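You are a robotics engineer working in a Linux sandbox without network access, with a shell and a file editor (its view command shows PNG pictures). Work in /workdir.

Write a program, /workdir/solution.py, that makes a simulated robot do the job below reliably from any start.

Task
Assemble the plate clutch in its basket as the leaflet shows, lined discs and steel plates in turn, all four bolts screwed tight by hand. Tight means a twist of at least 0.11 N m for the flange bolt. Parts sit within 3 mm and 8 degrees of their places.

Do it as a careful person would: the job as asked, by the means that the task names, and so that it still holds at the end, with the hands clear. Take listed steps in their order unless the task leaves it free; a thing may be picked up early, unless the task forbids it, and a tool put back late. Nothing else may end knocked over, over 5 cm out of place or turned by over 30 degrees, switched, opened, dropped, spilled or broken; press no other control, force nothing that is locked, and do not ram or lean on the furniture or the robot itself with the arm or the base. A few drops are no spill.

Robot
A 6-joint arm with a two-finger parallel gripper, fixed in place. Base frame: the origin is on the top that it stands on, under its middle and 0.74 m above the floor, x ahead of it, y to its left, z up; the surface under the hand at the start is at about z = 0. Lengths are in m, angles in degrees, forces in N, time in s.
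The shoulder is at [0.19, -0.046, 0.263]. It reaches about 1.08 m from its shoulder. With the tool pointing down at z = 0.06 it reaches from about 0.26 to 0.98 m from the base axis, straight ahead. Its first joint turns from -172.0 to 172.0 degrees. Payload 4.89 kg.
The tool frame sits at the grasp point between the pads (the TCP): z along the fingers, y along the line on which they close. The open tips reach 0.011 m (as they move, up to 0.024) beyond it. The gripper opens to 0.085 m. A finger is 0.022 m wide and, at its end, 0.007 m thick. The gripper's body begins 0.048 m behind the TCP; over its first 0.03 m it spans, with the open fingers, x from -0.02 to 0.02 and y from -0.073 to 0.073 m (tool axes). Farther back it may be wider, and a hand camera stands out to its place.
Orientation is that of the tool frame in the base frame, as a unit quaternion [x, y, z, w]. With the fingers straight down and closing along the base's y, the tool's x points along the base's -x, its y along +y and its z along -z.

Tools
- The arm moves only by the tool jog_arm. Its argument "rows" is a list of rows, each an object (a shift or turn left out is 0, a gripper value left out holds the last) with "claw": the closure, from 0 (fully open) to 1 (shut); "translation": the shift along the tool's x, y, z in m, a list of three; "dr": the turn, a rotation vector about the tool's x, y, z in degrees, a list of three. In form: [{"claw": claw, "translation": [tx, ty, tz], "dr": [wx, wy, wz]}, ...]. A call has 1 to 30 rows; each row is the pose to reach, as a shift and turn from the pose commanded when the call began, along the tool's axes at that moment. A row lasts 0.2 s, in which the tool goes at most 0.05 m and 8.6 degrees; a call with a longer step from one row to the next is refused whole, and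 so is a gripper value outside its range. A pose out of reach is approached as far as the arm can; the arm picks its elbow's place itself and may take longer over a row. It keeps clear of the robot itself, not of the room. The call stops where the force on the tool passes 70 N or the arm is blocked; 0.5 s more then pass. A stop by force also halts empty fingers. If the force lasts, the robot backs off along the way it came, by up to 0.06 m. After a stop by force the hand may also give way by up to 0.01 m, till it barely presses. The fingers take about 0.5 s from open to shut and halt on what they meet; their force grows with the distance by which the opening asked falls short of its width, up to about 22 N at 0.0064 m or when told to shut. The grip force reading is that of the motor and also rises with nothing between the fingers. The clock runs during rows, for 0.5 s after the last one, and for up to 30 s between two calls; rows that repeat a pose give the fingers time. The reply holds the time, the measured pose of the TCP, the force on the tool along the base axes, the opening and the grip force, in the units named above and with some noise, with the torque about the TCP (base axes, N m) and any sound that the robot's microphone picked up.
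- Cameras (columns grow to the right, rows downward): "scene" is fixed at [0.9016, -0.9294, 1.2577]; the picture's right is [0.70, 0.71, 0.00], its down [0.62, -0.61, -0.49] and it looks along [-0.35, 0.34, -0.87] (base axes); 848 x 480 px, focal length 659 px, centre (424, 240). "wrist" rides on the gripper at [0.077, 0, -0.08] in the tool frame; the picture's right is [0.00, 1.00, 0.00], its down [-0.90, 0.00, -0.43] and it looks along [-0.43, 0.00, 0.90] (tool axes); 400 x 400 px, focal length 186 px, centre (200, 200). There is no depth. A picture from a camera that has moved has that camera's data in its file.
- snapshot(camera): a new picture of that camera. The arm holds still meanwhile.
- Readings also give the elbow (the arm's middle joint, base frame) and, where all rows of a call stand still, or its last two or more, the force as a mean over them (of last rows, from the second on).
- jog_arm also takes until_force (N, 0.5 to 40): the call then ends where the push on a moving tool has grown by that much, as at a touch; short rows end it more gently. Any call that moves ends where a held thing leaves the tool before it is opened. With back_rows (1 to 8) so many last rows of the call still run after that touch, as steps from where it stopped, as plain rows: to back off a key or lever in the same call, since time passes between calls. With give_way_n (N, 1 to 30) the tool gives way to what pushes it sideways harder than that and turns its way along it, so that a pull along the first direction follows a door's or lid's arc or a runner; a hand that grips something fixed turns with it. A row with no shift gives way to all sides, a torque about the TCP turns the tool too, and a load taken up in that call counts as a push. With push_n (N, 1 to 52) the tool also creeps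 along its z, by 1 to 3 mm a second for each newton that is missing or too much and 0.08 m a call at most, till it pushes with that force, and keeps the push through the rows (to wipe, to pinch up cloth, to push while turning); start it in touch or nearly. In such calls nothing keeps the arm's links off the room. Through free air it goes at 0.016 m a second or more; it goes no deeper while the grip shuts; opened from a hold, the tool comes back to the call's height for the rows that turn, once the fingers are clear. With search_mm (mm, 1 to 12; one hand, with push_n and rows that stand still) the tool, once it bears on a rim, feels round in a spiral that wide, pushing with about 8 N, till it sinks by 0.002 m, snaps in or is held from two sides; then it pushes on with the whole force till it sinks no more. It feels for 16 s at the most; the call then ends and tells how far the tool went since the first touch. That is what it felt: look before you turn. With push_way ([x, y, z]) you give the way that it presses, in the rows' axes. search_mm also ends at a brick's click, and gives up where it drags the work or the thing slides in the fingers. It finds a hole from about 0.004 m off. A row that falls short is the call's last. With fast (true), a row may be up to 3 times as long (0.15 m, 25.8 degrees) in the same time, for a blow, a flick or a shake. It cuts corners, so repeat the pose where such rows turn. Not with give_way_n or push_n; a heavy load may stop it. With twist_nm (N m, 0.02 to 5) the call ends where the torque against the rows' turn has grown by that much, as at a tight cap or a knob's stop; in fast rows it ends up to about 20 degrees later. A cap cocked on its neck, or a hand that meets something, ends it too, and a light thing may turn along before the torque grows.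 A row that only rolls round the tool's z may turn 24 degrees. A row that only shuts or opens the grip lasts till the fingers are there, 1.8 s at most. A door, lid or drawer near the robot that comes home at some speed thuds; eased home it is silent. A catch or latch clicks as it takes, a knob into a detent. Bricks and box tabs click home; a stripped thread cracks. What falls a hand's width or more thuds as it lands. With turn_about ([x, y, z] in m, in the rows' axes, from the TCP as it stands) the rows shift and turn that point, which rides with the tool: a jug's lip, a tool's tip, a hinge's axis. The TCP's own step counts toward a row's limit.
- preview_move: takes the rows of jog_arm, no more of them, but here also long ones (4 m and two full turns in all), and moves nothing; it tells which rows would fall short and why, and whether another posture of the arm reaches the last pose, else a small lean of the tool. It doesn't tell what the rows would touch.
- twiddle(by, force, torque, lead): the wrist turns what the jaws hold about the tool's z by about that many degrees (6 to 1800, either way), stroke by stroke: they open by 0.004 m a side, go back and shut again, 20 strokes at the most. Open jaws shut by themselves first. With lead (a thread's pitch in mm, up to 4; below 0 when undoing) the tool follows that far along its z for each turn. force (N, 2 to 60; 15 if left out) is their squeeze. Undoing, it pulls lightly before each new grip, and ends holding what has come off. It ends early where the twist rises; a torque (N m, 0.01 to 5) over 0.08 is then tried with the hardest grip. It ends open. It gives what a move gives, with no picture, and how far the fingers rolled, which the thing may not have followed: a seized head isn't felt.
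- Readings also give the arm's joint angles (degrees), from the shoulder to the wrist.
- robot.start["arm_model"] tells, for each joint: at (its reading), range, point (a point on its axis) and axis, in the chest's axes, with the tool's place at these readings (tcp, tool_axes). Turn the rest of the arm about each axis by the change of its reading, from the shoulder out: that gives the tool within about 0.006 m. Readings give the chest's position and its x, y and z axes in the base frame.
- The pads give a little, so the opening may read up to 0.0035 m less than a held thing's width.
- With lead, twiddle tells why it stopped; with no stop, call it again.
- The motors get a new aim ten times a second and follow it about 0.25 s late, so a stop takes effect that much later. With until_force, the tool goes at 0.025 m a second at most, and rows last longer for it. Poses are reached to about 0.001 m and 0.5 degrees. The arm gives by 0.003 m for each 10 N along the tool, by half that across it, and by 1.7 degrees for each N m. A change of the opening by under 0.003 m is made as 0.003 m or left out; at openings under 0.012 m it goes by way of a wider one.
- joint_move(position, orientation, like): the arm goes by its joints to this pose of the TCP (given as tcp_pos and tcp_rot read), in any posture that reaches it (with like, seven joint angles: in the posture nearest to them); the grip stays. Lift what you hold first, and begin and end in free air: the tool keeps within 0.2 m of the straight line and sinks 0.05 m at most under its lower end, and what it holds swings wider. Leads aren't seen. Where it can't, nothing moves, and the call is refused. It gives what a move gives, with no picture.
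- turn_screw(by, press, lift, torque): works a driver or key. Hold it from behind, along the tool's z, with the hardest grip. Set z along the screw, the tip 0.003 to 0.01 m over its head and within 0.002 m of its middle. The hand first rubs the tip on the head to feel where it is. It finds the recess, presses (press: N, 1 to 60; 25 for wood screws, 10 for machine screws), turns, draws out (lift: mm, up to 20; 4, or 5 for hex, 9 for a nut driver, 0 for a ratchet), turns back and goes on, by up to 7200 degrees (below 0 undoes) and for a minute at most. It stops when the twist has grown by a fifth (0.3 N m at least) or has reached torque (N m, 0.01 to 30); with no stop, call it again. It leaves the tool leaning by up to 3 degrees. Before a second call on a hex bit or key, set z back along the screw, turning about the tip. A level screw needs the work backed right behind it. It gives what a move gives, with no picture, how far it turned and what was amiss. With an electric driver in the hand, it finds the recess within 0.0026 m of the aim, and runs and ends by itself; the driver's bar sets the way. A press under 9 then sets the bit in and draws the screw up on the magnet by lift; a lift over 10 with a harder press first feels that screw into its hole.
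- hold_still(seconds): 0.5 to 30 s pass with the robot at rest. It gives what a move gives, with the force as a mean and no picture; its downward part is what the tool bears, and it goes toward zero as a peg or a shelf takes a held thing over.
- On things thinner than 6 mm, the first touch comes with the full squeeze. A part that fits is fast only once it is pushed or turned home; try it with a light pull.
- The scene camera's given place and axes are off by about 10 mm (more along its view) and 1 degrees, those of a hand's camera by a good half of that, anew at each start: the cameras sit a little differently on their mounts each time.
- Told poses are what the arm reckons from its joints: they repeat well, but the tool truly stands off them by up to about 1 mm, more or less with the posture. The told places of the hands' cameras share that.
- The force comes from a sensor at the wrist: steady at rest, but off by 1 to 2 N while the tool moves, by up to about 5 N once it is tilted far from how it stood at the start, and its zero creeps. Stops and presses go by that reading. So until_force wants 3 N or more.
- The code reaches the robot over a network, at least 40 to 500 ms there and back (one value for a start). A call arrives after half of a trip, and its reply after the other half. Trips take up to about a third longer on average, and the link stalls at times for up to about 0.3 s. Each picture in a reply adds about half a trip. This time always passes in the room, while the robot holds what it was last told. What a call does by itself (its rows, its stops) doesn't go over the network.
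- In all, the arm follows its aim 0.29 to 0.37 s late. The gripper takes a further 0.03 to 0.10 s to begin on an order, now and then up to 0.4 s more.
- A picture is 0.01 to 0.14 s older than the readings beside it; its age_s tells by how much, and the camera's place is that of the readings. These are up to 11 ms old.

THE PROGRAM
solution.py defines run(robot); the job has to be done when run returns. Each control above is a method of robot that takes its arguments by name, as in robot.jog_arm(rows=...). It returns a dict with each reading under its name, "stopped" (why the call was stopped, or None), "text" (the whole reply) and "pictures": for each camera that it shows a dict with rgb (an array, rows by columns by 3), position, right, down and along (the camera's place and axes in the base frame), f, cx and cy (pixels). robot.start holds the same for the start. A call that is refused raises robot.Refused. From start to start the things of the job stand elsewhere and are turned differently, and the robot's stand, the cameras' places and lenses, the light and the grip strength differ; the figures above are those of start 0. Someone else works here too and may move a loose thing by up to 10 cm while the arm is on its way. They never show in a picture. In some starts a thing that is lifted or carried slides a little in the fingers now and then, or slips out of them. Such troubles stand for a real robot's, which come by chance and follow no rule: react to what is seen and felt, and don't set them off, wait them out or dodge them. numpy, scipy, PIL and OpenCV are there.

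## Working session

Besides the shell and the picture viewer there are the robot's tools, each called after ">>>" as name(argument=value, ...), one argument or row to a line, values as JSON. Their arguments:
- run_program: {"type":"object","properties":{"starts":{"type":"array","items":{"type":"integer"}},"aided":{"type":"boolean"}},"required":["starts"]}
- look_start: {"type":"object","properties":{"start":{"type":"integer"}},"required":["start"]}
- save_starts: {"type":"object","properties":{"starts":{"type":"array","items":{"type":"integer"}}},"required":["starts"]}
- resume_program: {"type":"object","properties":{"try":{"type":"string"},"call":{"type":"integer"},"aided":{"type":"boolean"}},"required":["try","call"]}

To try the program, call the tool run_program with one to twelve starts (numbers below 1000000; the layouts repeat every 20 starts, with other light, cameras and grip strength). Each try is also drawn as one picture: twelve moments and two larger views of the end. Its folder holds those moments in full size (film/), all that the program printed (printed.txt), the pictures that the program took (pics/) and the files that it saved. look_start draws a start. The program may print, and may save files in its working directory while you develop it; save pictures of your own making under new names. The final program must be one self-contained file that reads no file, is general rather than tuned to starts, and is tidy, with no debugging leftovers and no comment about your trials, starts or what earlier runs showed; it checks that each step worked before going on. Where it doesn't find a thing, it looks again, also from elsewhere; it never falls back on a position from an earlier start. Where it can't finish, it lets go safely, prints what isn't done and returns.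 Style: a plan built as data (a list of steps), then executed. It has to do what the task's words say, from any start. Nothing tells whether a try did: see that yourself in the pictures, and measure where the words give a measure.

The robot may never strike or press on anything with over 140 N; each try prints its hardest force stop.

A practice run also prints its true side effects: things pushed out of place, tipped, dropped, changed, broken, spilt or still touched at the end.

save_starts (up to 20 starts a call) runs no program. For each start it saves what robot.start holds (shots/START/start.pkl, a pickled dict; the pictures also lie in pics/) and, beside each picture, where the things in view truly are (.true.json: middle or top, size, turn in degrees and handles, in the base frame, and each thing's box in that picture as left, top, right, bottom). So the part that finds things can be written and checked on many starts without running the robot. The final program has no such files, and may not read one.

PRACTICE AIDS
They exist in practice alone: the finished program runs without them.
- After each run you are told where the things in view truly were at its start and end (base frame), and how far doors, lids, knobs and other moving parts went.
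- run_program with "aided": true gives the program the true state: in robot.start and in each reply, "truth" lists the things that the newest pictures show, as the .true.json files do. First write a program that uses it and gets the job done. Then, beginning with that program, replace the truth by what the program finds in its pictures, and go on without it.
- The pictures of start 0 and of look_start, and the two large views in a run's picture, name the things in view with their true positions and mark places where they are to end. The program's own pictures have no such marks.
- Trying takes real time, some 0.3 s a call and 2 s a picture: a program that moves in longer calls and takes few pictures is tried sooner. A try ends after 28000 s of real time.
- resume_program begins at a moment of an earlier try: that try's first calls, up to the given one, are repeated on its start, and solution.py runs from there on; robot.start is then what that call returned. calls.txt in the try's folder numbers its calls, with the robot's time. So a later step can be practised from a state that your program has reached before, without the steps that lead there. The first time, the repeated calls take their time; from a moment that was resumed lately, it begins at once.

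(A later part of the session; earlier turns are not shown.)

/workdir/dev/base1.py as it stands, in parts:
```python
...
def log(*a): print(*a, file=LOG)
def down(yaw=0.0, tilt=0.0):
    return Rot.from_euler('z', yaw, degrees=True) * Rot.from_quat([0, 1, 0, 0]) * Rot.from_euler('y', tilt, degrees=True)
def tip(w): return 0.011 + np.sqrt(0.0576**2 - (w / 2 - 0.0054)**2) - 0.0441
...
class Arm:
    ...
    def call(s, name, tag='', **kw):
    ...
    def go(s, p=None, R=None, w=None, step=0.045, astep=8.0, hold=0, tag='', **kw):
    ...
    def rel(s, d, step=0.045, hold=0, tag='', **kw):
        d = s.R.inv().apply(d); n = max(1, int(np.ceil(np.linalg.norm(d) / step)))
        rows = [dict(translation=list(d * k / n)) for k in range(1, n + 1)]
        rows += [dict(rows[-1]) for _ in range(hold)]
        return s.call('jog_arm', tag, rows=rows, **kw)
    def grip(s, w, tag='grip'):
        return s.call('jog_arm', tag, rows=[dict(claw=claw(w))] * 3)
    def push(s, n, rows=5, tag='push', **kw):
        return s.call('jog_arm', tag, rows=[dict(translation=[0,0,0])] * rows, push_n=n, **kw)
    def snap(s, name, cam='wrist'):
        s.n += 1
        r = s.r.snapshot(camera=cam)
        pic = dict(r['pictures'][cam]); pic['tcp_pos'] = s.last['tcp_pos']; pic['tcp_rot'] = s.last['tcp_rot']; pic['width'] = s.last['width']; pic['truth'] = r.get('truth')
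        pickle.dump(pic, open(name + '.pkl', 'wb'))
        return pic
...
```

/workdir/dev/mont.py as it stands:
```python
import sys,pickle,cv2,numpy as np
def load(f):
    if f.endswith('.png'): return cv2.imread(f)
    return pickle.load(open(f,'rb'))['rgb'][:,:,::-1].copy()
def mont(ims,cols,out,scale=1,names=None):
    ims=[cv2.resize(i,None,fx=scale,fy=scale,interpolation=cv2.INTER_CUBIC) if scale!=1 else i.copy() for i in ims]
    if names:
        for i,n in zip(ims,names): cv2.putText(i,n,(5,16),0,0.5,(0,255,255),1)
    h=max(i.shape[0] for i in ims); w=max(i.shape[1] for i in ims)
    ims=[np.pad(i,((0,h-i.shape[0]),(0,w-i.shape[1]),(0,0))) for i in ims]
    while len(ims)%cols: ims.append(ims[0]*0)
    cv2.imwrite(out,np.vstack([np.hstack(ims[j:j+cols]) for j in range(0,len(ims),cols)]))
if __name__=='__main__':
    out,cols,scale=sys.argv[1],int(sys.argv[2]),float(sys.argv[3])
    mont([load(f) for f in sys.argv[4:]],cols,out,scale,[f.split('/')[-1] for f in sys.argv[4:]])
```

>>> resume_program(
  try="005_start0",
  call=72,
)

```text
start 0: the program ran to its end; ended at 155 s after 65 calls; force stops 0; side effects: none; picture: runs/011_start0/film.png
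truly, at the start (base frame, m): centre washer middle [0.547, -0.33, 0.021], turned 90.0 degrees; splined centre middle [0.517, -0.435, 0.032], turned 90.0 degrees; lined disc middle [0.337, -0.576, 0.026], turned 90.0 degrees; toothed steel plate middle [0.337, -0.154, 0.025], turned 90.0 degrees; lined disc middle [0.337, -0.72, 0.026], turned 90.0 degrees; toothed steel plate middle [0.337, -0.01, 0.025], turned 90.0 degrees; lined disc middle [0.507, -0.576, 0.026], turned 90.0 degrees; toothed steel plate middle [0.507, -0.154, 0.025], turned 90.0 degrees; lined disc middle [0.507, -0.72, 0.026], turned 90.0 degrees; push piece middle [0.591, -0.274, 0.03], turned -41.0 degrees; spring cover middle [0.507, -0.01, 0.027], turned 90.0 degrees; blue spring middle [0.424, -0.475, 0.027], turned 90.0 degrees; blue spring middle [0.376, -0.475, 0.027], turned 90.0 degrees; blue spring middle [0.328, -0.475, 0.027], turned 90.0 degrees; blue spring middle [0.262, -0.474, 0.027], turned -6.0 degrees; flange bolt middle [0.466, -0.286, 0.022], turned -96.0 degrees
truly, at the end (base frame, m): splined centre middle [0.347, -0.365, 0.068], turned 90.0 degrees; lined disc middle [0.337, -0.576, 0.026], turned 90.0 degrees; toothed steel plate middle [0.337, -0.154, 0.025], turned 90.0 degrees; lined disc middle [0.337, -0.72, 0.026], turned 90.0 degrees; toothed steel plate middle [0.337, -0.01, 0.025], turned 90.0 degrees; lined disc middle [0.507, -0.576, 0.026], turned 90.0 degrees; toothed steel plate middle [0.507, -0.154, 0.025], turned 90.0 degrees; lined disc middle [0.507, -0.72, 0.026], turned 90.0 degrees; push piece middle [0.591, -0.274, 0.03], turned -41.0 degrees; spring cover middle [0.507, -0.01, 0.027], turned 90.0 degrees; blue spring middle [0.424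, -0.475, 0.027], turned 90.0 degrees; blue spring middle [0.376, -0.475, 0.027], turned 90.0 degrees; blue spring middle [0.328, -0.475, 0.027], turned 90.0 degrees; blue spring middle [0.262, -0.474, 0.027], turned -6.0 degrees; flange bolt middle [0.46, -0.287, 0.022], turned -152.0 degrees; flange bolt middle [0.396, -0.255, 0.026], turned 90.0 degrees
```

```bash
cd /workdir; cat $(ls -d runs/*|tail -1)/log.txt
```

```text
still
cmd [0. 0. 0.] err [0. 0. 0.] rot [-0.46 -0.11  0.13] t 86.4
cmd [0. 0. 0.] err [0. 0. 0.] rot [-0.46 -0.11  0.13] t 87.2
cmd [0. 0. 0.] err [0. 0. 0.] rot [-0.46 -0.11  0.13] t 88.0
cmd [0. 0. 0.] err [0. 0. 0.] rot [-0.46 -0.11  0.13] t 88.9
x
cmd [0.25 0.   0.  ] err [-0.3  0.   0. ] rot [-0.46 -0.11  0.13] t 89.7
cmd [0.5 0.  0. ] err [-0.5  0.   0. ] rot [-0.46 -0.11  0.13] t 90.5
cmd [0.75 0.   0.  ] err [-0.8  0.   0.1] rot [-0.46 -0.11  0.13] t 91.4
cmd [1. 0. 0.] err [-0.3 -0.5  0. ] rot [-0.46 -0.11  0.13] t 92.2
cmd [1.25 0.   0.  ] err [0.2 0.2 0. ] rot [-0.46 -0.11  0.01] t 93.0
cmd [1.5 0.  0. ] err [-0.1  0.2  0. ] rot [-0.46 -0.11  0.13] t 93.9
cmd [1.75 0.   0.  ] err [-0.3  0.2  0. ] rot [-0.46 -0.11  0.13] t 94.7
cmd [2. 0. 0.] err [-0.6  0.1  0. ] rot [-0.46 -0.11  0.13] t 95.5
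cmd [1.75 0.   0.  ] err [-0.3  0.1  0. ] rot [-0.46 -0.11  0.13] t 96.3
cmd [1.5 0.  0. ] err [-0.1  0.1  0. ] rot [-0.46 -0.11  0.13] t 97.2
cmd [1.25 0.   0.  ] err [0.2 0.1 0. ] rot [-0.46 -0.11  0.13] t 98.0
cmd [1. 0. 0.] err [0.4 0.1 0. ] rot [-0.46 -0.11  0.13] t 98.8
cmd [0.75 0.   0.  ] err [-0.1 -0.7  0. ] rot [-0.46 -0.11  0.13] t 99.7
cmd [0.5 0.  0. ] err [ 0.2 -0.6  0. ] rot [-0.46 -0.11  0.13] t 100.5
cmd [0.25 0.   0.  ] err [-0.   0.  -0.1] rot [-0.46 -0.11  0.13] t 101.3
cmd [0. 0. 0.] err [ 0.2  0.1 -0.2] rot [-0.46 -0.11  0.13] t 102.1
y
cmd [0.   0.25 0.  ] err [ 0.2 -0.2 -0.2] rot [-0.46 -0.11  0.13] t 103.0
cmd [0.  0.5 0. ] err [ 0.2 -0.4 -0.2] rot [-0.46 -0.11  0.13] t 103.8
cmd [0.   0.75 0.  ] err [ 0.2 -0.7 -0.2] rot [-0.46 -0.11  0.13] t 104.6
cmd [0. 1. 0.] err [ 0.2 -1.  -0.2] rot [-0.46 -0.11  0.13] t 105.4
cmd [0.   1.25 0.  ] err [ 0.2 -1.2 -0.2] rot [-0.46 -0.11  0.13] t 106.3
cmd [0.  1.5 0. ] err [-0.1  0.1 -0.2] rot [-0.46 -0.11  0.13] t 107.1
cmd [0.   1.75 0.  ] err [-0.1 -0.2 -0.2] rot [-0.46 -0.11  0.13] t 107.9
cmd [0. 2. 0.] err [-0.1 -0.4 -0.2] rot [-0.46 -0.11  0.13] t 108.8
cmd [0.   1.75 0.  ] err [-0.2 -0.2 -0.2] rot [-0.46 -0.11  0.13] t 109.6
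cmd [0.  1.5 0. ] err [-0.1  0.1 -0.2] rot [-0.46 -0.11  0.13] t 110.4
cmd [0.   1.25 0.  ] err [-0.1  0.3 -0.2] rot [-0.46 -0.11  0.13] t 111.2
cmd [0. 1. 0.] err [-0.1 -0.8 -0.4] rot [-0.46 -0.11  0.13] t 112.1
cmd [0.   0.75 0.  ] err [ 0.  -0.6 -0.3] rot [-0.46 -0.11  0.13] t 112.9
cmd [0.  0.5 0. ] err [ 0.  -0.3 -0.4] rot [-0.46 -0.11  0.13] t 113.7
cmd [0.   0.25 0.  ] err [ 0.  -0.1 -0.4] rot [-0.46 -0.11  0.13] t 114.6
cmd [0. 0. 0.] err [ 0.   0.2 -0.4] rot [-0.46 -0.11  0.13] t 115.4
z2
cmd [ 0.  0. -2.] err [0.1 0.2 0.5] rot [-0.46 -0.11  0.13] t 116.4
cmd [ 0.  0. -4.] err [ 0.   0.2 -0. ] rot [-0.46 -0.11  0.13] t 117.5
cmd [ 0.  0. -6.] err [ 0.3 -0.2 -0. ] rot [-0.46 -0.11  0.13] t 118.5
cmd [ 0.  0. -8.] err [ 0.1 -0.1  0.2] rot [-0.46 -0.11  0.13] t 119.5
cmd [  0.   0. -10.] err [ 0.1  0.1 -0.3] rot [-0.46 -0.11  0.13] t 120.5
cmd [  0.   0. -12.] err [ 0.4 -0.2 -0.6] rot [-0.46 -0.11  0.13] t 121.6
cmd [  0.   0. -10.] err [ 0.1 -0.1 -0.1] rot [-0.46 -0.11  0.13] t 122.6
cmd [ 0.  0. -8.] err [ 0.2 -0.2  0.1] rot [-0.46 -0.11  0.13] t 123.6
cmd [ 0.  0. -6.] err [ 0.1  0.  -0. ] rot [-0.46 -0.11  0.13] t 124.7
cmd [ 0.  0. -4.] err [0.1 0.1 0.1] rot [-0.46 -0.11  0.13] t 125.7
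cmd [ 0.  0. -2.] err [0.2 0.  0.2] rot [-0.46 -0.11  0.13] t 126.7
cmd [0. 0. 0.] err [0.1 0.  0.3] rot [-0.46 -0.11  0.13] t 127.8
z10
cmd [  0.   0. -10.] err [ 0.2 -0.4  0.2] rot [-0.46 -0.11  0.13] t 129.4
cmd [0. 0. 0.] err [0.1 0.2 0.1] rot [-0.46 -0.11  0.13] t 130.2
cmd [  0.   0. -10.] err [ 0.3 -0.2 -0.4] rot [-0.46 -0.11  0.13] t 131.8
cmd [0. 0. 0.] err [ 0.2  0.1 -0.1] rot [-0.46 -0.11  0.13] t 132.7
cmd [  0.   0. -10.] err [ 0.2 -0.3 -0.2] rot [-0.46 -0.11  0.13] t 134.3
cmd [0. 0. 0.] err [ 0.4 -0.2  0.1] rot [-0.46 -0.11  0.13] t 135.1
cmd [  0.   0. -10.] err [-0.3  0.1 -0.2] rot [-0.46 -0.11  0.13] t 136.7
cmd [0. 0. 0.] err [-0.5  0.3  0. ] rot [-0.46 -0.11  0.13] t 137.6
z10 force
cmd [  0.   0. -10.] err [ 0.1 -0.4  0.3] rot [-0.46 -0.11  0.13] t 140.2
cmd [0. 0. 0.] err [0.2 0.1 0.4] rot [-0.46 -0.11  0.13] t 141.8
cmd [  0.   0. -10.] err [ 0.3 -0.4 -0.2] rot [-0.46 -0.11  0.13] t 144.4
cmd [0. 0. 0.] err [ 0.1 -0.3  0.2] rot [-0.46 -0.11  0.13] t 146.1
cmd [  0.   0. -10.] err [ 0.5 -0.3  0.2] rot [-0.46 -0.11  0.13] t 148.7
cmd [0. 0. 0.] err [ 0.  -0.4  0.2] rot [-0.46 -0.11  0.13] t 150.3
cmd [  0.   0. -10.] err [-0.4  0.3 -0. ] rot [-0.46 -0.11  0.13] t 153.0
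cmd [0. 0. 0.] err [-0.2  0.3  0.2] rot [-0.46 -0.11  0.13] t 154.6
```

```bash
cd /workdir; cat > dev/crop.py <<'E'
import sys; sys.path.insert(0,'dev')
from mont import *
out,cols,scale=sys.argv[1],int(sys.argv[2]),float(sys.argv[3]); x0,y0,x1,y1=map(int,sys.argv[4].split(','))
mont([load(f)[y0:y1,x0:x1] for f in sys.argv[5:]],cols,out,scale,['/'.join(f.split('/')[-2:])[:3]+' '+f.split('/')[-1][:-4] for f in sys.argv[5:]])
E
python3 dev/crop.py v/a.png 4 4 150,165,250,275 runs/007_start0/u{0,1,2}.pkl runs/010_start0/u{1,2,3}.pkl runs/004_start0/bask_t.pkl runs/004_start0/push_s.pkl
```

```text
(no output)
```

View /workdir/v/a.png

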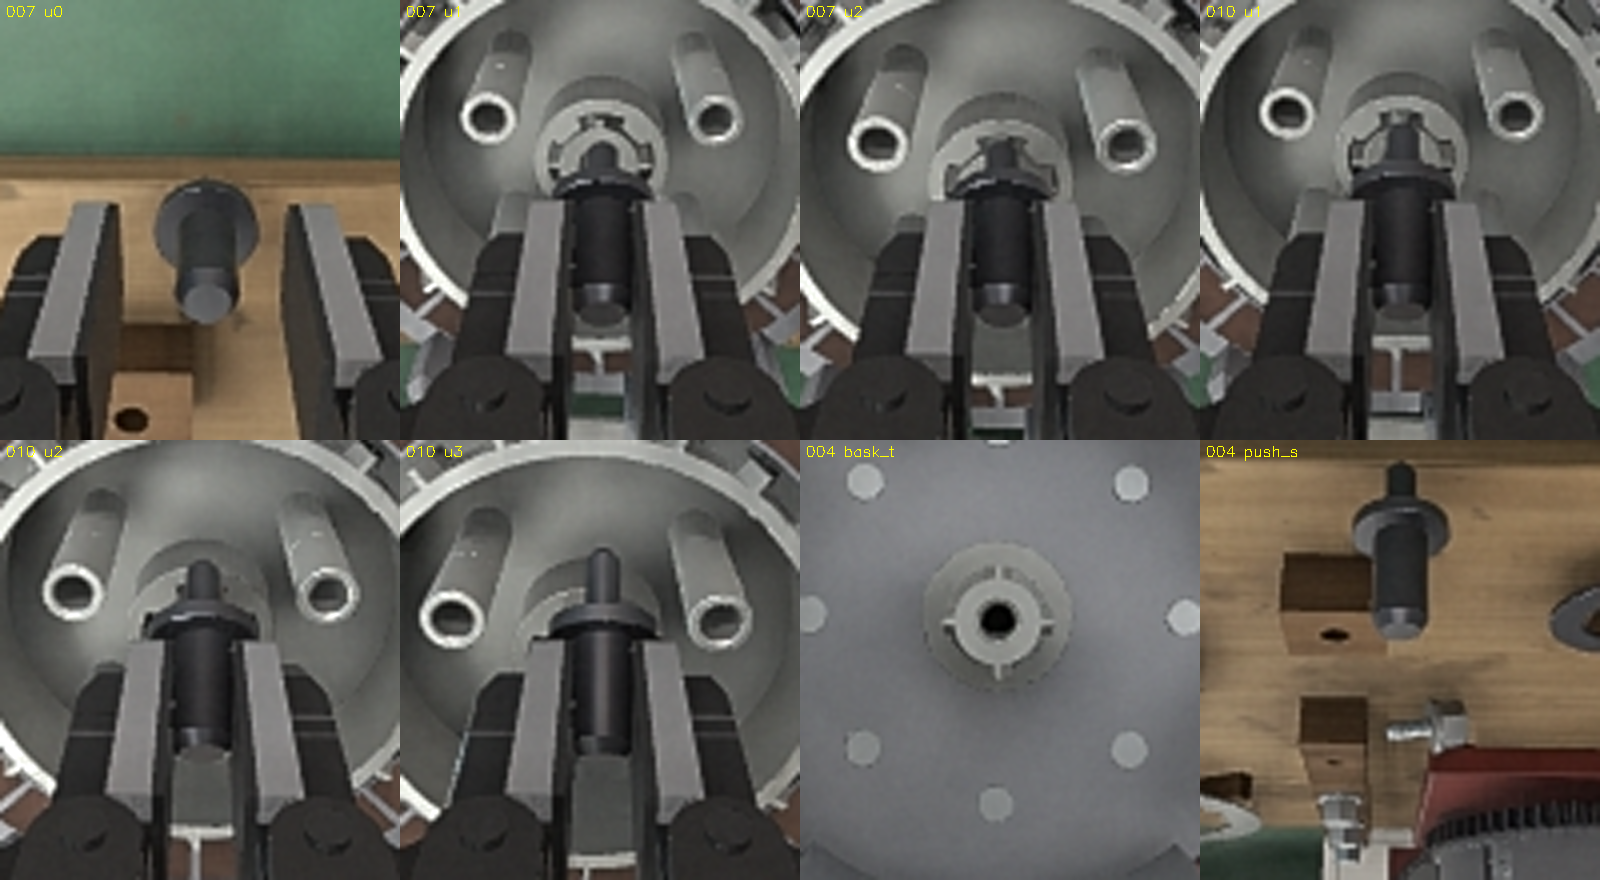

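```bash
cd /workdir; cat > dev/exp.py <<'E'
def run(robot):
    a = Arm(robot); R0 = down(-179.9)
    P = [0.5915, -0.274]
    a.go([*P, 0.13], R0, w=0.024)
    a.go([*P, 0.029 + tip(0.01)], R0, hold=2, tag='at'); a.snap('a0')
    a.grip(0.016); a.snap('a1')
    a.grip(0.012); a.snap('a2')
    a.grip(0.008); a.snap('a3')
    a.grip(0.0); a.snap('a4')
    a.rel([0, 0, 0.01], tag='lift'); a.snap('a5')
    a.go([*P, 0.125], R0); a.snap('a6')
    a.go([*B, 0.125], R0, hold=2, tag='over'); a.snap('a7')
    a.go([*B, 0.09], R0, step=0.001, until_force=3, tag='down'); a.snap('a8')
    a.push(6, search_mm=2, tag='search'); a.snap('a9')
    a.grip(0.018); a.snap('b0')
    a.go([*B, 0.13], R0); a.snap('b1')
E
cat dev/base1.py dev/exp.py > solution.py
```

```text
(no output)
```

>>> resume_program(
  try="005_start0",
  call=72,
)

```text
start 0: the program ran to its end; ended at 116 s after 25 calls; force stops 0; side effects: none; picture: runs/012_start0/film.png
truly, at the start (base frame, m): centre washer middle [0.547, -0.33, 0.021], turned 90.0 degrees; splined centre middle [0.517, -0.435, 0.032], turned 90.0 degrees; lined disc middle [0.337, -0.576, 0.026], turned 90.0 degrees; toothed steel plate middle [0.337, -0.154, 0.025], turned 90.0 degrees; lined disc middle [0.337, -0.72, 0.026], turned 90.0 degrees; toothed steel plate middle [0.337, -0.01, 0.025], turned 90.0 degrees; lined disc middle [0.507, -0.576, 0.026], turned 90.0 degrees; toothed steel plate middle [0.507, -0.154, 0.025], turned 90.0 degrees; lined disc middle [0.507, -0.72, 0.026], turned 90.0 degrees; push piece middle [0.591, -0.274, 0.03], turned -41.0 degrees; spring cover middle [0.507, -0.01, 0.027], turned 90.0 degrees; blue spring middle [0.424, -0.475, 0.027], turned 90.0 degrees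; blue spring middle [0.376, -0.475, 0.027], turned 90.0 degrees; blue spring middle [0.328, -0.475, 0.027], turned 90.0 degrees; blue spring middle [0.262, -0.474, 0.027], turned -6.0 degrees; flange bolt middle [0.466, -0.286, 0.022], turned -96.0 degrees
truly, at the end (base frame, m): splined centre middle [0.347, -0.365, 0.068], turned 90.0 degrees; lined disc middle [0.337, -0.576, 0.026], turned 90.0 degrees; toothed steel plate middle [0.337, -0.154, 0.025], turned 90.0 degrees; lined disc middle [0.337, -0.72, 0.026], turned 90.0 degrees; toothed steel plate middle [0.337, -0.01, 0.025], turned 90.0 degrees; lined disc middle [0.507, -0.576, 0.026], turned 90.0 degrees; toothed steel plate middle [0.507, -0.154, 0.025], turned 90.0 degrees; lined disc middle [0.507, -0.72, 0.026], turned 90.0 degrees; push piece middle [0.347, -0.365, 0.073], turned -38.0 degrees; spring cover middle [0.507, -0.01, 0.027], turned 90.0 degrees; blue spring middle [0.424, -0.475, 0.027], turned 90.0 degrees; blue spring middle [0.376, -0.475, 0.027], turned 90.0 degrees; blue spring middle [0.328, -0.475, 0.027], turned 90.0 degrees; blue spring middle [0.262, -0.474, 0.027], turned -6.0 degrees; flange bolt middle [0.46, -0.287, 0.022], turned -152.0 degrees; flange bolt middle [0.396, -0.255, 0.026], turned 90.0 degrees
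```

```bash
cd /workdir; D=$(ls -d runs/*|tail -1); cut -c1-250 $D/log.txt; python3 dev/crop.py v/a.png 6 2.6 150,165,250,275 $D/a?.pkl $D/b?.pkl
```

```text
2 at p [ 591.  -274.    53.1] F [0.5, 0.5, 0.9] w 23.9 g 0.0 mean force: [0.68, 0.48, 0.13]
4 grip p [ 591.  -274.    53.1] F [0.4, 0.8, 0.8] w 16.0 g 0.1 mean force: [0.48, 0.72, 0.65]
6 grip p [ 591. -274.   53.] F [0.3, 0.6, 0.6] w 12.1 g 0.1 mean force: [0.42, 0.72, 0.67]
8 grip p [ 591. -274.   53.] F [0.5, 0.7, 0.5] w 10.1 g 2.7 mean force: [0.41, 0.76, 0.7]
10 grip p [ 591. -274.   53.] F [0.6, 1.0, 0.3] w 10.1 g 20.9 mean force: [0.36, 0.74, 0.67]
12 lift p [ 590.8 -273.9   62.9] F [0.2, 0.1, -0.8] w 10.1 g 20.3
16 over p [ 347.9 -364.6  125.1] F [0.6, 0.2, -0.1] w 10.1 g 20.7 mean force: [-0.17, 0.05, -0.02]
18 down p [ 347.5 -365.4  106.4] F [-0.2, 0.1, -0.3] w 10.1 g 20.4 stopped in row 22: the force on the tool changed by as much as was asked; the commanded pose now lies on the r
20 search p [ 346.5 -365.7   95.6] F [0.8, 0.5, 0.5] w 10.1 g 21.1 mean force: [-0.39, 0.49, 4.51] the tool went since the first touch: [-0.0009, -0.0005, -0.0002] stopped in row 5: it sank and bears again, or is held from two sides; the commanded po
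22 grip p [ 346.5 -365.7   95.6] F [0.3, 0.3, -0.3] w 18.0 g 0.1 mean force: [0.27, 0.36, -0.36]
```

View /workdir/v/a.png

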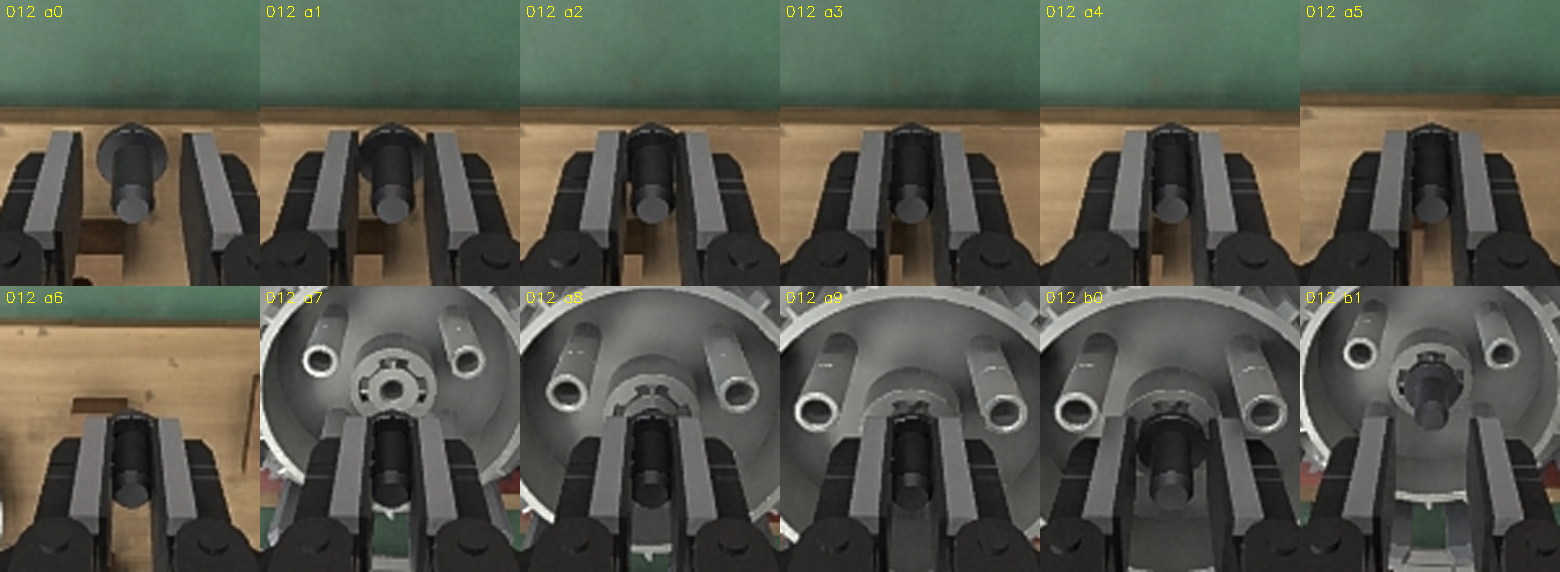

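```bash
cd /workdir; sed -n '145,153p' runs/010_start0/calls.txt; cat > dev/exp.py <<'E'
def run(robot):
    a = Arm(robot); R0 = down(-179.9)
    P = [0.5915, -0.274]
    a.go([*P, 0.13], R0, w=0.024)
    a.go([*P, 0.029 + tip(0.01)], R0, hold=2, tag='at')
    a.grip(0.012, ''); a.grip(0.008); a.grip(0.0)
    a.go([*P, 0.125], R0)
    a.go([*B, 0.125], R0, hold=2, tag='over'); a.snap('a7')
    a.go([*B, 0.111], R0)
    a.go([*B, 0.09], R0, step=0.001, until_force=3, tag='down'); a.snap('a8')
    a.push(6, search_mm=2, tag='search'); a.snap('a9')
    a.grip(0.018)
    a.go([*B, 0.13], R0); a.snap('b1')
    C = [0.5075, -0.010]
    a.go([*C, 0.13], R0, w=0.036)
    a.go([*C, 0.0565], R0)
    a.grip(0.024, ''); a.grip(0.0, 'cover')
    a.go([*C, 0.145], R0, step=0.03)
    a.go([*B, 0.145], R0, hold=2, tag='over'); a.snap('c1')
    a.go([*B, 0.136], R0)
    a.go([*B, 0.095], R0, step=0.0015, until_force=4, tag='down'); a.snap('c2')
    a.push(8, search_mm=2, tag='search'); a.snap('c3')
    a.grip(0.032)
    a.go([*B, 0.14], R0); a.snap('c4')
    for k, (S, ang) in enumerate((((0.4245, -0.475), 45), ((0.3765, -0.475), -45), ((0.3285, -0.475), 135), ((0.2625, -0.474), -135))):
        T = B + 0.0265 * np.array([np.cos(np.radians(ang)), np.sin(np.radians(ang))])
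        R1 = down(-135 if ang in (45, -135) else -225)
        a.go([*S, 0.13], R0, w=0.028)
        a.go([*S, 0.026 + tip(0.016)], R0); a.snap(f's{k}a')
        a.grip(0.018, ''); a.grip(0.0, 'spring'); a.snap(f's{k}b')
        a.go([*S, 0.14], R0)
        a.go([*T, 0.14], R1, hold=2, tag='over'); a.snap(f's{k}c')
        a.go([*T, 0.13], R1)
        a.go([*T, 0.084 + tip(0.016)], R1, step=0.0015, until_force=3, tag='down'); a.snap(f's{k}d')
        a.grip(0.023)
        a.go([*T, 0.14], R1); a.snap(f's{k}e')
E
cat dev/base1.py dev/exp.py > solution.py
```

```text
145 173.6 s jog_arm
146 176.6 s jog_arm
147 179.1 s jog_arm
148 180.5 s jog_arm
149 181.3 s jog_arm
150 181.4 s snapshot
151 183.4 s jog_arm
152 184.4 s jog_arm
153 185.9 s jog_arm
```

>>> resume_program(
  try="010_start0",
  call=150,
)

```text
start 0: the program ran to its end; ended at 310 s after 91 calls; force stops 0; side effects: none; picture: runs/013_start0/film.png
truly, at the start (base frame, m): centre washer middle [0.547, -0.33, 0.021], turned 90.0 degrees; splined centre middle [0.517, -0.435, 0.032], turned 90.0 degrees; lined disc middle [0.337, -0.576, 0.026], turned 90.0 degrees; toothed steel plate middle [0.337, -0.154, 0.025], turned 90.0 degrees; lined disc middle [0.337, -0.72, 0.026], turned 90.0 degrees; toothed steel plate middle [0.337, -0.01, 0.025], turned 90.0 degrees; lined disc middle [0.507, -0.576, 0.026], turned 90.0 degrees; toothed steel plate middle [0.507, -0.154, 0.025], turned 90.0 degrees; lined disc middle [0.507, -0.72, 0.026], turned 90.0 degrees; push piece middle [0.591, -0.274, 0.03], turned -41.0 degrees; spring cover middle [0.507, -0.01, 0.027], turned 90.0 degrees; blue spring middle [0.424, -0.475, 0.027], turned 90.0 degrees; blue spring middle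 [0.376, -0.475, 0.027], turned 90.0 degrees; blue spring middle [0.328, -0.475, 0.027], turned 90.0 degrees; blue spring middle [0.262, -0.474, 0.027], turned -6.0 degrees; flange bolt middle [0.466, -0.286, 0.022], turned -96.0 degrees
truly, at the end (base frame, m): splined centre middle [0.347, -0.365, 0.068], turned 90.0 degrees; lined disc middle [0.347, -0.364, 0.067], turned 90.0 degrees; push piece middle [0.347, -0.365, 0.073], turned -38.0 degrees; spring cover middle [0.347, -0.364, 0.073], turned 90.0 degrees; blue spring middle [0.366, -0.345, 0.076], turned 135.0 degrees; blue spring middle [0.366, -0.384, 0.076], turned 45.0 degrees; blue spring middle [0.328, -0.346, 0.076], turned 47.0 degrees; blue spring middle [0.328, -0.384, 0.076], turned 32.0 degrees; flange bolt middle [0.46, -0.287, 0.022], turned -152.0 degrees; flange bolt middle [0.396, -0.255, 0.026], turned 90.0 degrees; flange bolt middle [0.348, -0.255, 0.026], turned 90.0 degrees; flange bolt middle [0.3, -0.255, 0.026], turned 90.0 degrees; basket on its holder middle [0.347, -0.365, 0.046], turned 90.0 degrees; plate clutch board middle [0.422, -0.365, 0.014], turned 90.0 degrees; plate clutch leaflet middle [0.112, -0.443, 0.133], turned 88.0 degrees
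```

```bash
cd /workdir; D=$(ls -d runs/*|tail -1); cut -c1-200 $D/log.txt; python3 dev/crop.py v/a.png 8 1.4 130,130,270,290 $D/{a7,a8,b1,c1,c2,c3,c4}.pkl $D/s*.pkl
```

```text
2 at p [ 591.2 -273.4   53. ] F [0.3, 0.8, 0.5] w 23.9 g 0.0 mean force: [0.64, 0.53, 0.06]
4 grip p [ 591.2 -273.4   52.9] F [0.5, 0.8, 0.4] w 10.1 g 3.3 mean force: [0.34, 0.84, 0.53]
5 grip p [ 591.2 -273.4   52.8] F [0.4, 0.7, 0.4] w 10.1 g 20.6 mean force: [0.4, 0.79, 0.56]
7 over p [ 347.6 -365.   124.5] F [0.4, 0.8, -0.3] w 10.1 g 20.6 mean force: [-0.24, 0.63, -0.38]
10 down p [ 347.6 -365.3   95.8] F [-0.3, 0.4, 0.1] w 10.1 g 20.3 stopped in row 18: the force on the tool changed by as much as was asked; the commanded pose now lies on the r
12 search p [ 346.4 -365.6   95.5] F [0.8, 0.6, 0.4] w 10.1 g 20.5 mean force: [-0.58, 0.69, 5.41] the tool went since the first touch: [-0.0013, -0.0005, 0.0] stopped in row 5: it sank and bears agai
14 grip p [ 346.4 -365.6   95.5] F [0.7, 0.7, 0.3] w 18.0 g 0.2 mean force: [0.92, 0.64, 0.26]
20 cover p [507.4  -9.5  56. ] F [-0.2, 0.7, 0.0] w 22.0 g 21.3 mean force: [0.04, 0.67, 0.08]
22 over p [ 347.4 -365.3  144.7] F [0.5, 1.1, -1.9] w 22.0 g 21.5 mean force: [0.08, 0.27, -1.77]
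25 down p [ 347.7 -364.9  102.4] F [0.8, -0.2, 0.1] w 22.0 g 22.1 stopped in row 25: the force on the tool changed by as much as was asked; the commanded pose now lies on the r
27 search p [ 348.7 -364.2  101.9] F [-6.8, -5.4, 1.3] w 22.0 g 21.6 mean force: [-0.67, -0.42, 5.41] the tool went since the first touch: [0.0011, 0.0009, -0.0007]
29 grip p [ 348.6 -364.3  101.9] F [-0.1, 0.7, -0.4] w 32.4 g 0.0 mean force: [-0.12, 0.48, -0.22]
36 spring p [ 425.3 -474.    49.3] F [0.3, -1.4, 0.4] w 16.0 g 22.2 mean force: [0.52, -0.84, 0.31]
39 over p [ 367.5 -345.9  139.5] F [0.7, -0.1, -1.0] w 16.0 g 22.0 mean force: [0.3, 0.47, -0.86]
42 down p [ 366.9 -345.7  114.4] F [0.1, 0.4, -0.3] w 16.0 g 21.9 stopped in row 13: the force on the tool changed by as much as was asked; the commanded pose now lies on the r
44 grip p [ 366.3 -346.4  114.4] F [0.1, 0.6, -0.5] w 23.2 g 0.0 mean force: [0.19, 0.6, -0.48]
51 spring p [ 376.4 -475.4   50.9] F [0.5, 0.3, 0.1] w 16.0 g 21.7 mean force: [0.49, 0.33, -0.01]
54 over p [ 366.4 -384.   139.8] F [0.4, 0.2, -0.1] w 16.0 g 21.8 mean force: [0.46, 0.37, -0.35]
57 down p [ 366.5 -384.4  108.3] F [0.3, 0.4, -0.1] w 16.0 g 21.5
59 grip p [ 366.5 -384.4  108.3] F [0.0, 0.6, 0.0] w 23.2 g 0.0 mean force: [0.3, 0.52, -0.05]
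66 spring p [ 328.1 -474.8   50.7] F [0.1, 0.0, 0.5] w 16.0 g 21.9 mean force: [0.29, -0.02, 0.74]
69 over p [ 328.4 -346.1  139.3] F [0.5, -0.1, -0.6] w 16.0 g 22.1 mean force: [0.14, 0.32, -0.62]
72 down p [ 328.6 -346.   108.4] F [0.2, 0.6, -0.1] w 16.0 g 22.1
74 grip p [ 328.6 -346.1  108.4] F [0.5, 0.7, -0.1] w 23.2 g 0.1 mean force: [0.35, 0.6, -0.14]
81 spring p [ 262.1 -473.7   50.2] F [0.8, 0.0, -0.3] w 16.0 g 21.3 mean force: [0.69, 0.25, -0.11]
84 over p [ 328.7 -383.6  140.2] F [-0.2, 0.0, -0.5] w 16.0 g 21.8 mean force: [0.11, 0.16, -0.45]
87 down p [ 329.2 -383.9  125.6] F [-0.4, 0.4, -1.0] w 16.0 g 21.8 stopped in row 6: the force on the tool changed by as much as was asked; the commanded pose now lies on the ro
89 grip p [ 329.2 -383.9  125.6] F [0.0, 0.6, -0.7] w 23.2 g 0.0 mean force: [-0.01, 0.52, -0.73]
```

View /workdir/v/a.png

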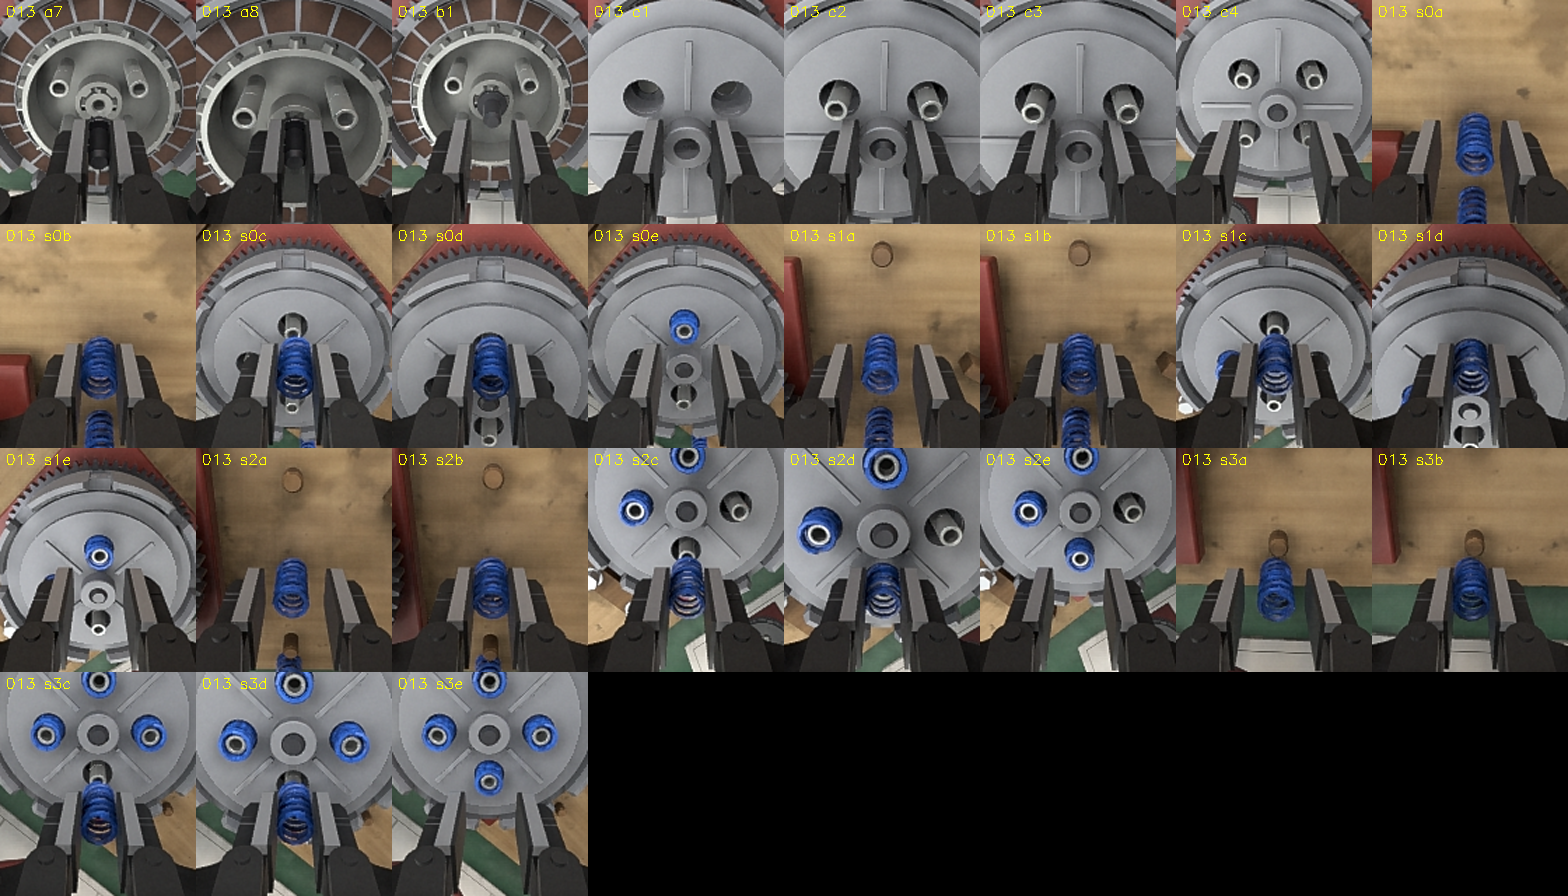

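```bash
cd /workdir; tail -2 runs/013_start0/calls.txt; cat > dev/exp.py <<'E'
def run(robot):
    a = Arm(robot); R0 = down(-179.9)
    for k, (S, ang) in enumerate((((0.3965, -0.255), 45), ((0.3485, -0.255), -45))):
        T = B + 0.0265 * np.array([np.cos(np.radians(ang)), np.sin(np.radians(ang))])
        a.go([*S, 0.14], R0, w=0.026)
        a.go([*S, 0.0305 + tip(0.012)], R0); a.snap(f's{k}a')
        a.grip(0.014, ''); a.grip(0.0, 'bolt'); a.snap(f's{k}b')
        a.go([*S, 0.14], R0)
        a.go([*T, 0.14], R0, hold=2, tag='over'); a.snap(f's{k}c')
        a.go([*T, 0.133], R0)
        a.go([*T, 0.11], R0, step=0.001, until_force=3, tag='down'); a.snap(f's{k}d')
        if k: a.push(6, search_mm=2, tag='search')
        for j in range(4):
            r = a.call('twiddle', 'twiddle', by=1800, lead=1.0, torque=0.2); log(r['text'])
            a.snap(f's{k}e{j}')
            if r['stopped']: break
        a.go([*T, 0.14], R0); a.snap(f's{k}f')
E
cat dev/base1.py dev/exp.py > solution.py
```

```text
240 310.2 s jog_arm
241 310.2 s snapshot
```

>>> resume_program(
  try="013_start0",
  call=241,
)

```text
start 0: the program ran to its end; ended at 659 s after 39 calls; force stops 0; side effects: none; picture: runs/014_start0/film.png
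truly, at the start (base frame, m): centre washer middle [0.547, -0.33, 0.021], turned 90.0 degrees; splined centre middle [0.517, -0.435, 0.032], turned 90.0 degrees; lined disc middle [0.337, -0.576, 0.026], turned 90.0 degrees; toothed steel plate middle [0.337, -0.154, 0.025], turned 90.0 degrees; lined disc middle [0.337, -0.72, 0.026], turned 90.0 degrees; toothed steel plate middle [0.337, -0.01, 0.025], turned 90.0 degrees; lined disc middle [0.507, -0.576, 0.026], turned 90.0 degrees; toothed steel plate middle [0.507, -0.154, 0.025], turned 90.0 degrees; lined disc middle [0.507, -0.72, 0.026], turned 90.0 degrees; push piece middle [0.591, -0.274, 0.03], turned -41.0 degrees; spring cover middle [0.507, -0.01, 0.027], turned 90.0 degrees; blue spring middle [0.424, -0.475, 0.027], turned 90.0 degrees; blue spring middle [0.376, -0.475, 0.027], turned 90.0 degrees; blue spring middle [0.328, -0.475, 0.027], turned 90.0 degrees; blue spring middle [0.262, -0.474, 0.027], turned -6.0 degrees; flange bolt middle [0.466, -0.286, 0.022], turned -96.0 degrees
truly, at the end (base frame, m): splined centre middle [0.347, -0.365, 0.068], turned 90.0 degrees; lined disc middle [0.347, -0.365, 0.067], turned 90.0 degrees; lined disc middle [0.347, -0.365, 0.063], turned 90.0 degrees; spring cover middle [0.347, -0.365, 0.073], turned 90.0 degrees; blue spring middle [0.366, -0.346, 0.076], turned 134.0 degrees; blue spring middle [0.365, -0.384, 0.075], turned 44.0 degrees; blue spring middle [0.328, -0.346, 0.076], turned 46.0 degrees; blue spring middle [0.328, -0.383, 0.076], turned 33.0 degrees; flange bolt middle [0.46, -0.287, 0.022], turned -152.0 degrees; flange bolt middle [0.366, -0.346, 0.088], turned 64.0 degrees; flange bolt middle [0.366, -0.384, 0.088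], turned 28.0 degrees; flange bolt middle [0.3, -0.255, 0.026], turned 90.0 degrees; basket on its holder middle [0.347, -0.365, 0.046], turned 90.0 degrees; plate clutch board middle [0.422, -0.365, 0.014], turned 90.0 degrees; plate clutch leaflet middle [0.112, -0.443, 0.133], turned 88.0 degrees
```

```bash
cd /workdir; D=$(ls -d runs/*|tail -1); grep -v -E "^(elbow|chest|joints allow|tcp_rot|ft_force|grasp_force|width|tcp_pos)" $D/log.txt | cut -c1-300 ; python3 dev/crop.py v/a.png 8 1.4 130,130,270,290 $D/s*.pkl
```

```text
5 bolt p [ 396.1 -254.6   54.9] F [0.5, -0.1, 0.2] w 14.8 g 20.1 mean force: [0.48, 0.09, 0.39]
8 over p [ 366.1 -346.7  139.7] F [0.5, 1.5, -0.5] w 14.8 g 19.8 mean force: [0.11, 0.36, -0.68]
11 down p [ 366.9 -346.4  129.5] F [-0.5, 1.1, 0.3] w 14.8 g 20.0 stopped in row 6: the force on the tool changed by as much as was asked; the commanded pose now lies on the ro
13 twiddle p [ 366.2 -345.9  125.6] F [0.4, 0.8, -0.5] w 23.6 g 0.0 mean force: [0.41, 0.81, -0.41] fingers rolled: 940.0 strokes: 6
time: 382.4
mean force: [0.41, 0.81, -0.41]
wrist_torque: [-0.13, 0.04, 0.02]
joint angles: [-65.0, 13.7, 0.0, 128.1, 141.7, 90.5, 154.5]
fingers rolled: 940.0
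strokes: 6
15 twiddle p [ 365.5 -346.   120.9] F [0.5, 0.9, -0.5] w 22.3 g 0.0 mean force: [0.58, 0.76, -0.51] fingers rolled: 1080.0 strokes: 7
time: 450.7
mean force: [0.58, 0.76, -0.51]
wrist_torque: [-0.11, 0.05, 0.04]
joint angles: [-65.3, 14.4, 0.0, 128.2, 142.1, 90.1, 154.6]
fingers rolled: 1080.0
strokes: 7
17 twiddle p [ 365.4 -345.3  119.7] F [0.5, 0.3, -0.3] w 23.2 g 0.1 mean force: [0.31, 0.39, -0.33] fingers rolled: 146.0 strokes: 3 stopped: it turns too hard, or the strokes slip, at about 0.13 N m
time: 483.6
mean force: [0.31, 0.39, -0.33]
wrist_torque: [-0.05, 0.03, 0.01]
joint angles: [-65.2, 14.3, 0.0, 128.8, 143.4, 90.3, -9.2]
fingers rolled: 146.0
strokes: 3
stopped: it turns too hard, or the strokes slip, at about 0.13 N m
25 bolt p [ 348.5 -254.5   55.1] F [0.2, 0.2, 0.1] w 14.8 g 19.0 mean force: [0.24, 0.07, -0.05]
28 over p [ 365.9 -384.4  139.6] F [0.1, 0.8, -0.2] w 15.1 g 18.8 mean force: [0.2, 0.14, -0.32]
31 down p [ 365.9 -384.6  132.4] F [0.2, 0.5, 0.3] w 15.1 g 19.0 stopped in row 4: the force on the tool changed by as much as was asked; the commanded pose now lies on the ro
33 search p [ 367.5 -384.4  124.4] F [-0.6, 1.0, 0.9] w 14.4 g 17.2 mean force: [0.54, 0.63, 4.92] the tool went since the first touch: [0.0016, 0.0001, -0.0076] stopped in row 5: it sank and bears again, or is held from two sides; the commanded pose is now the measured o
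34 twiddle p [ 366.2 -384.3  120.3] F [0.4, 0.7, 0.1] w 22.0 g 0.0 mean force: [0.26, 0.68, -0.02] fingers rolled: 1120.0 strokes: 7
time: 575.2
mean force: [0.26, 0.68, -0.02]
wrist_torque: [-0.07, 0.05, 0.04]
joint angles: [-67.4, 17.4, 0.0, 124.1, 141.7, 89.7, 153.6]
fingers rolled: 1120.0
strokes: 7
36 twiddle p [ 366.2 -384.4  117.3] F [-0.5, 0.6, 0.2] w 20.3 g 0.1 mean force: [-0.51, 0.62, 0.12] fingers rolled: 1028.0 strokes: 9 stopped: the twist at the wrist rose to the torque asked for
time: 657.3
mean force: [-0.51, 0.62, 0.12]
wrist_torque: [-0.07, -0.07, 0.0]
joint angles: [-67.4, 17.8, 0.0, 124.2, 142.3, 89.7, 89.4]
fingers rolled: 1028.0
strokes: 9
stopped: the twist at the wrist rose to the torque asked for
```

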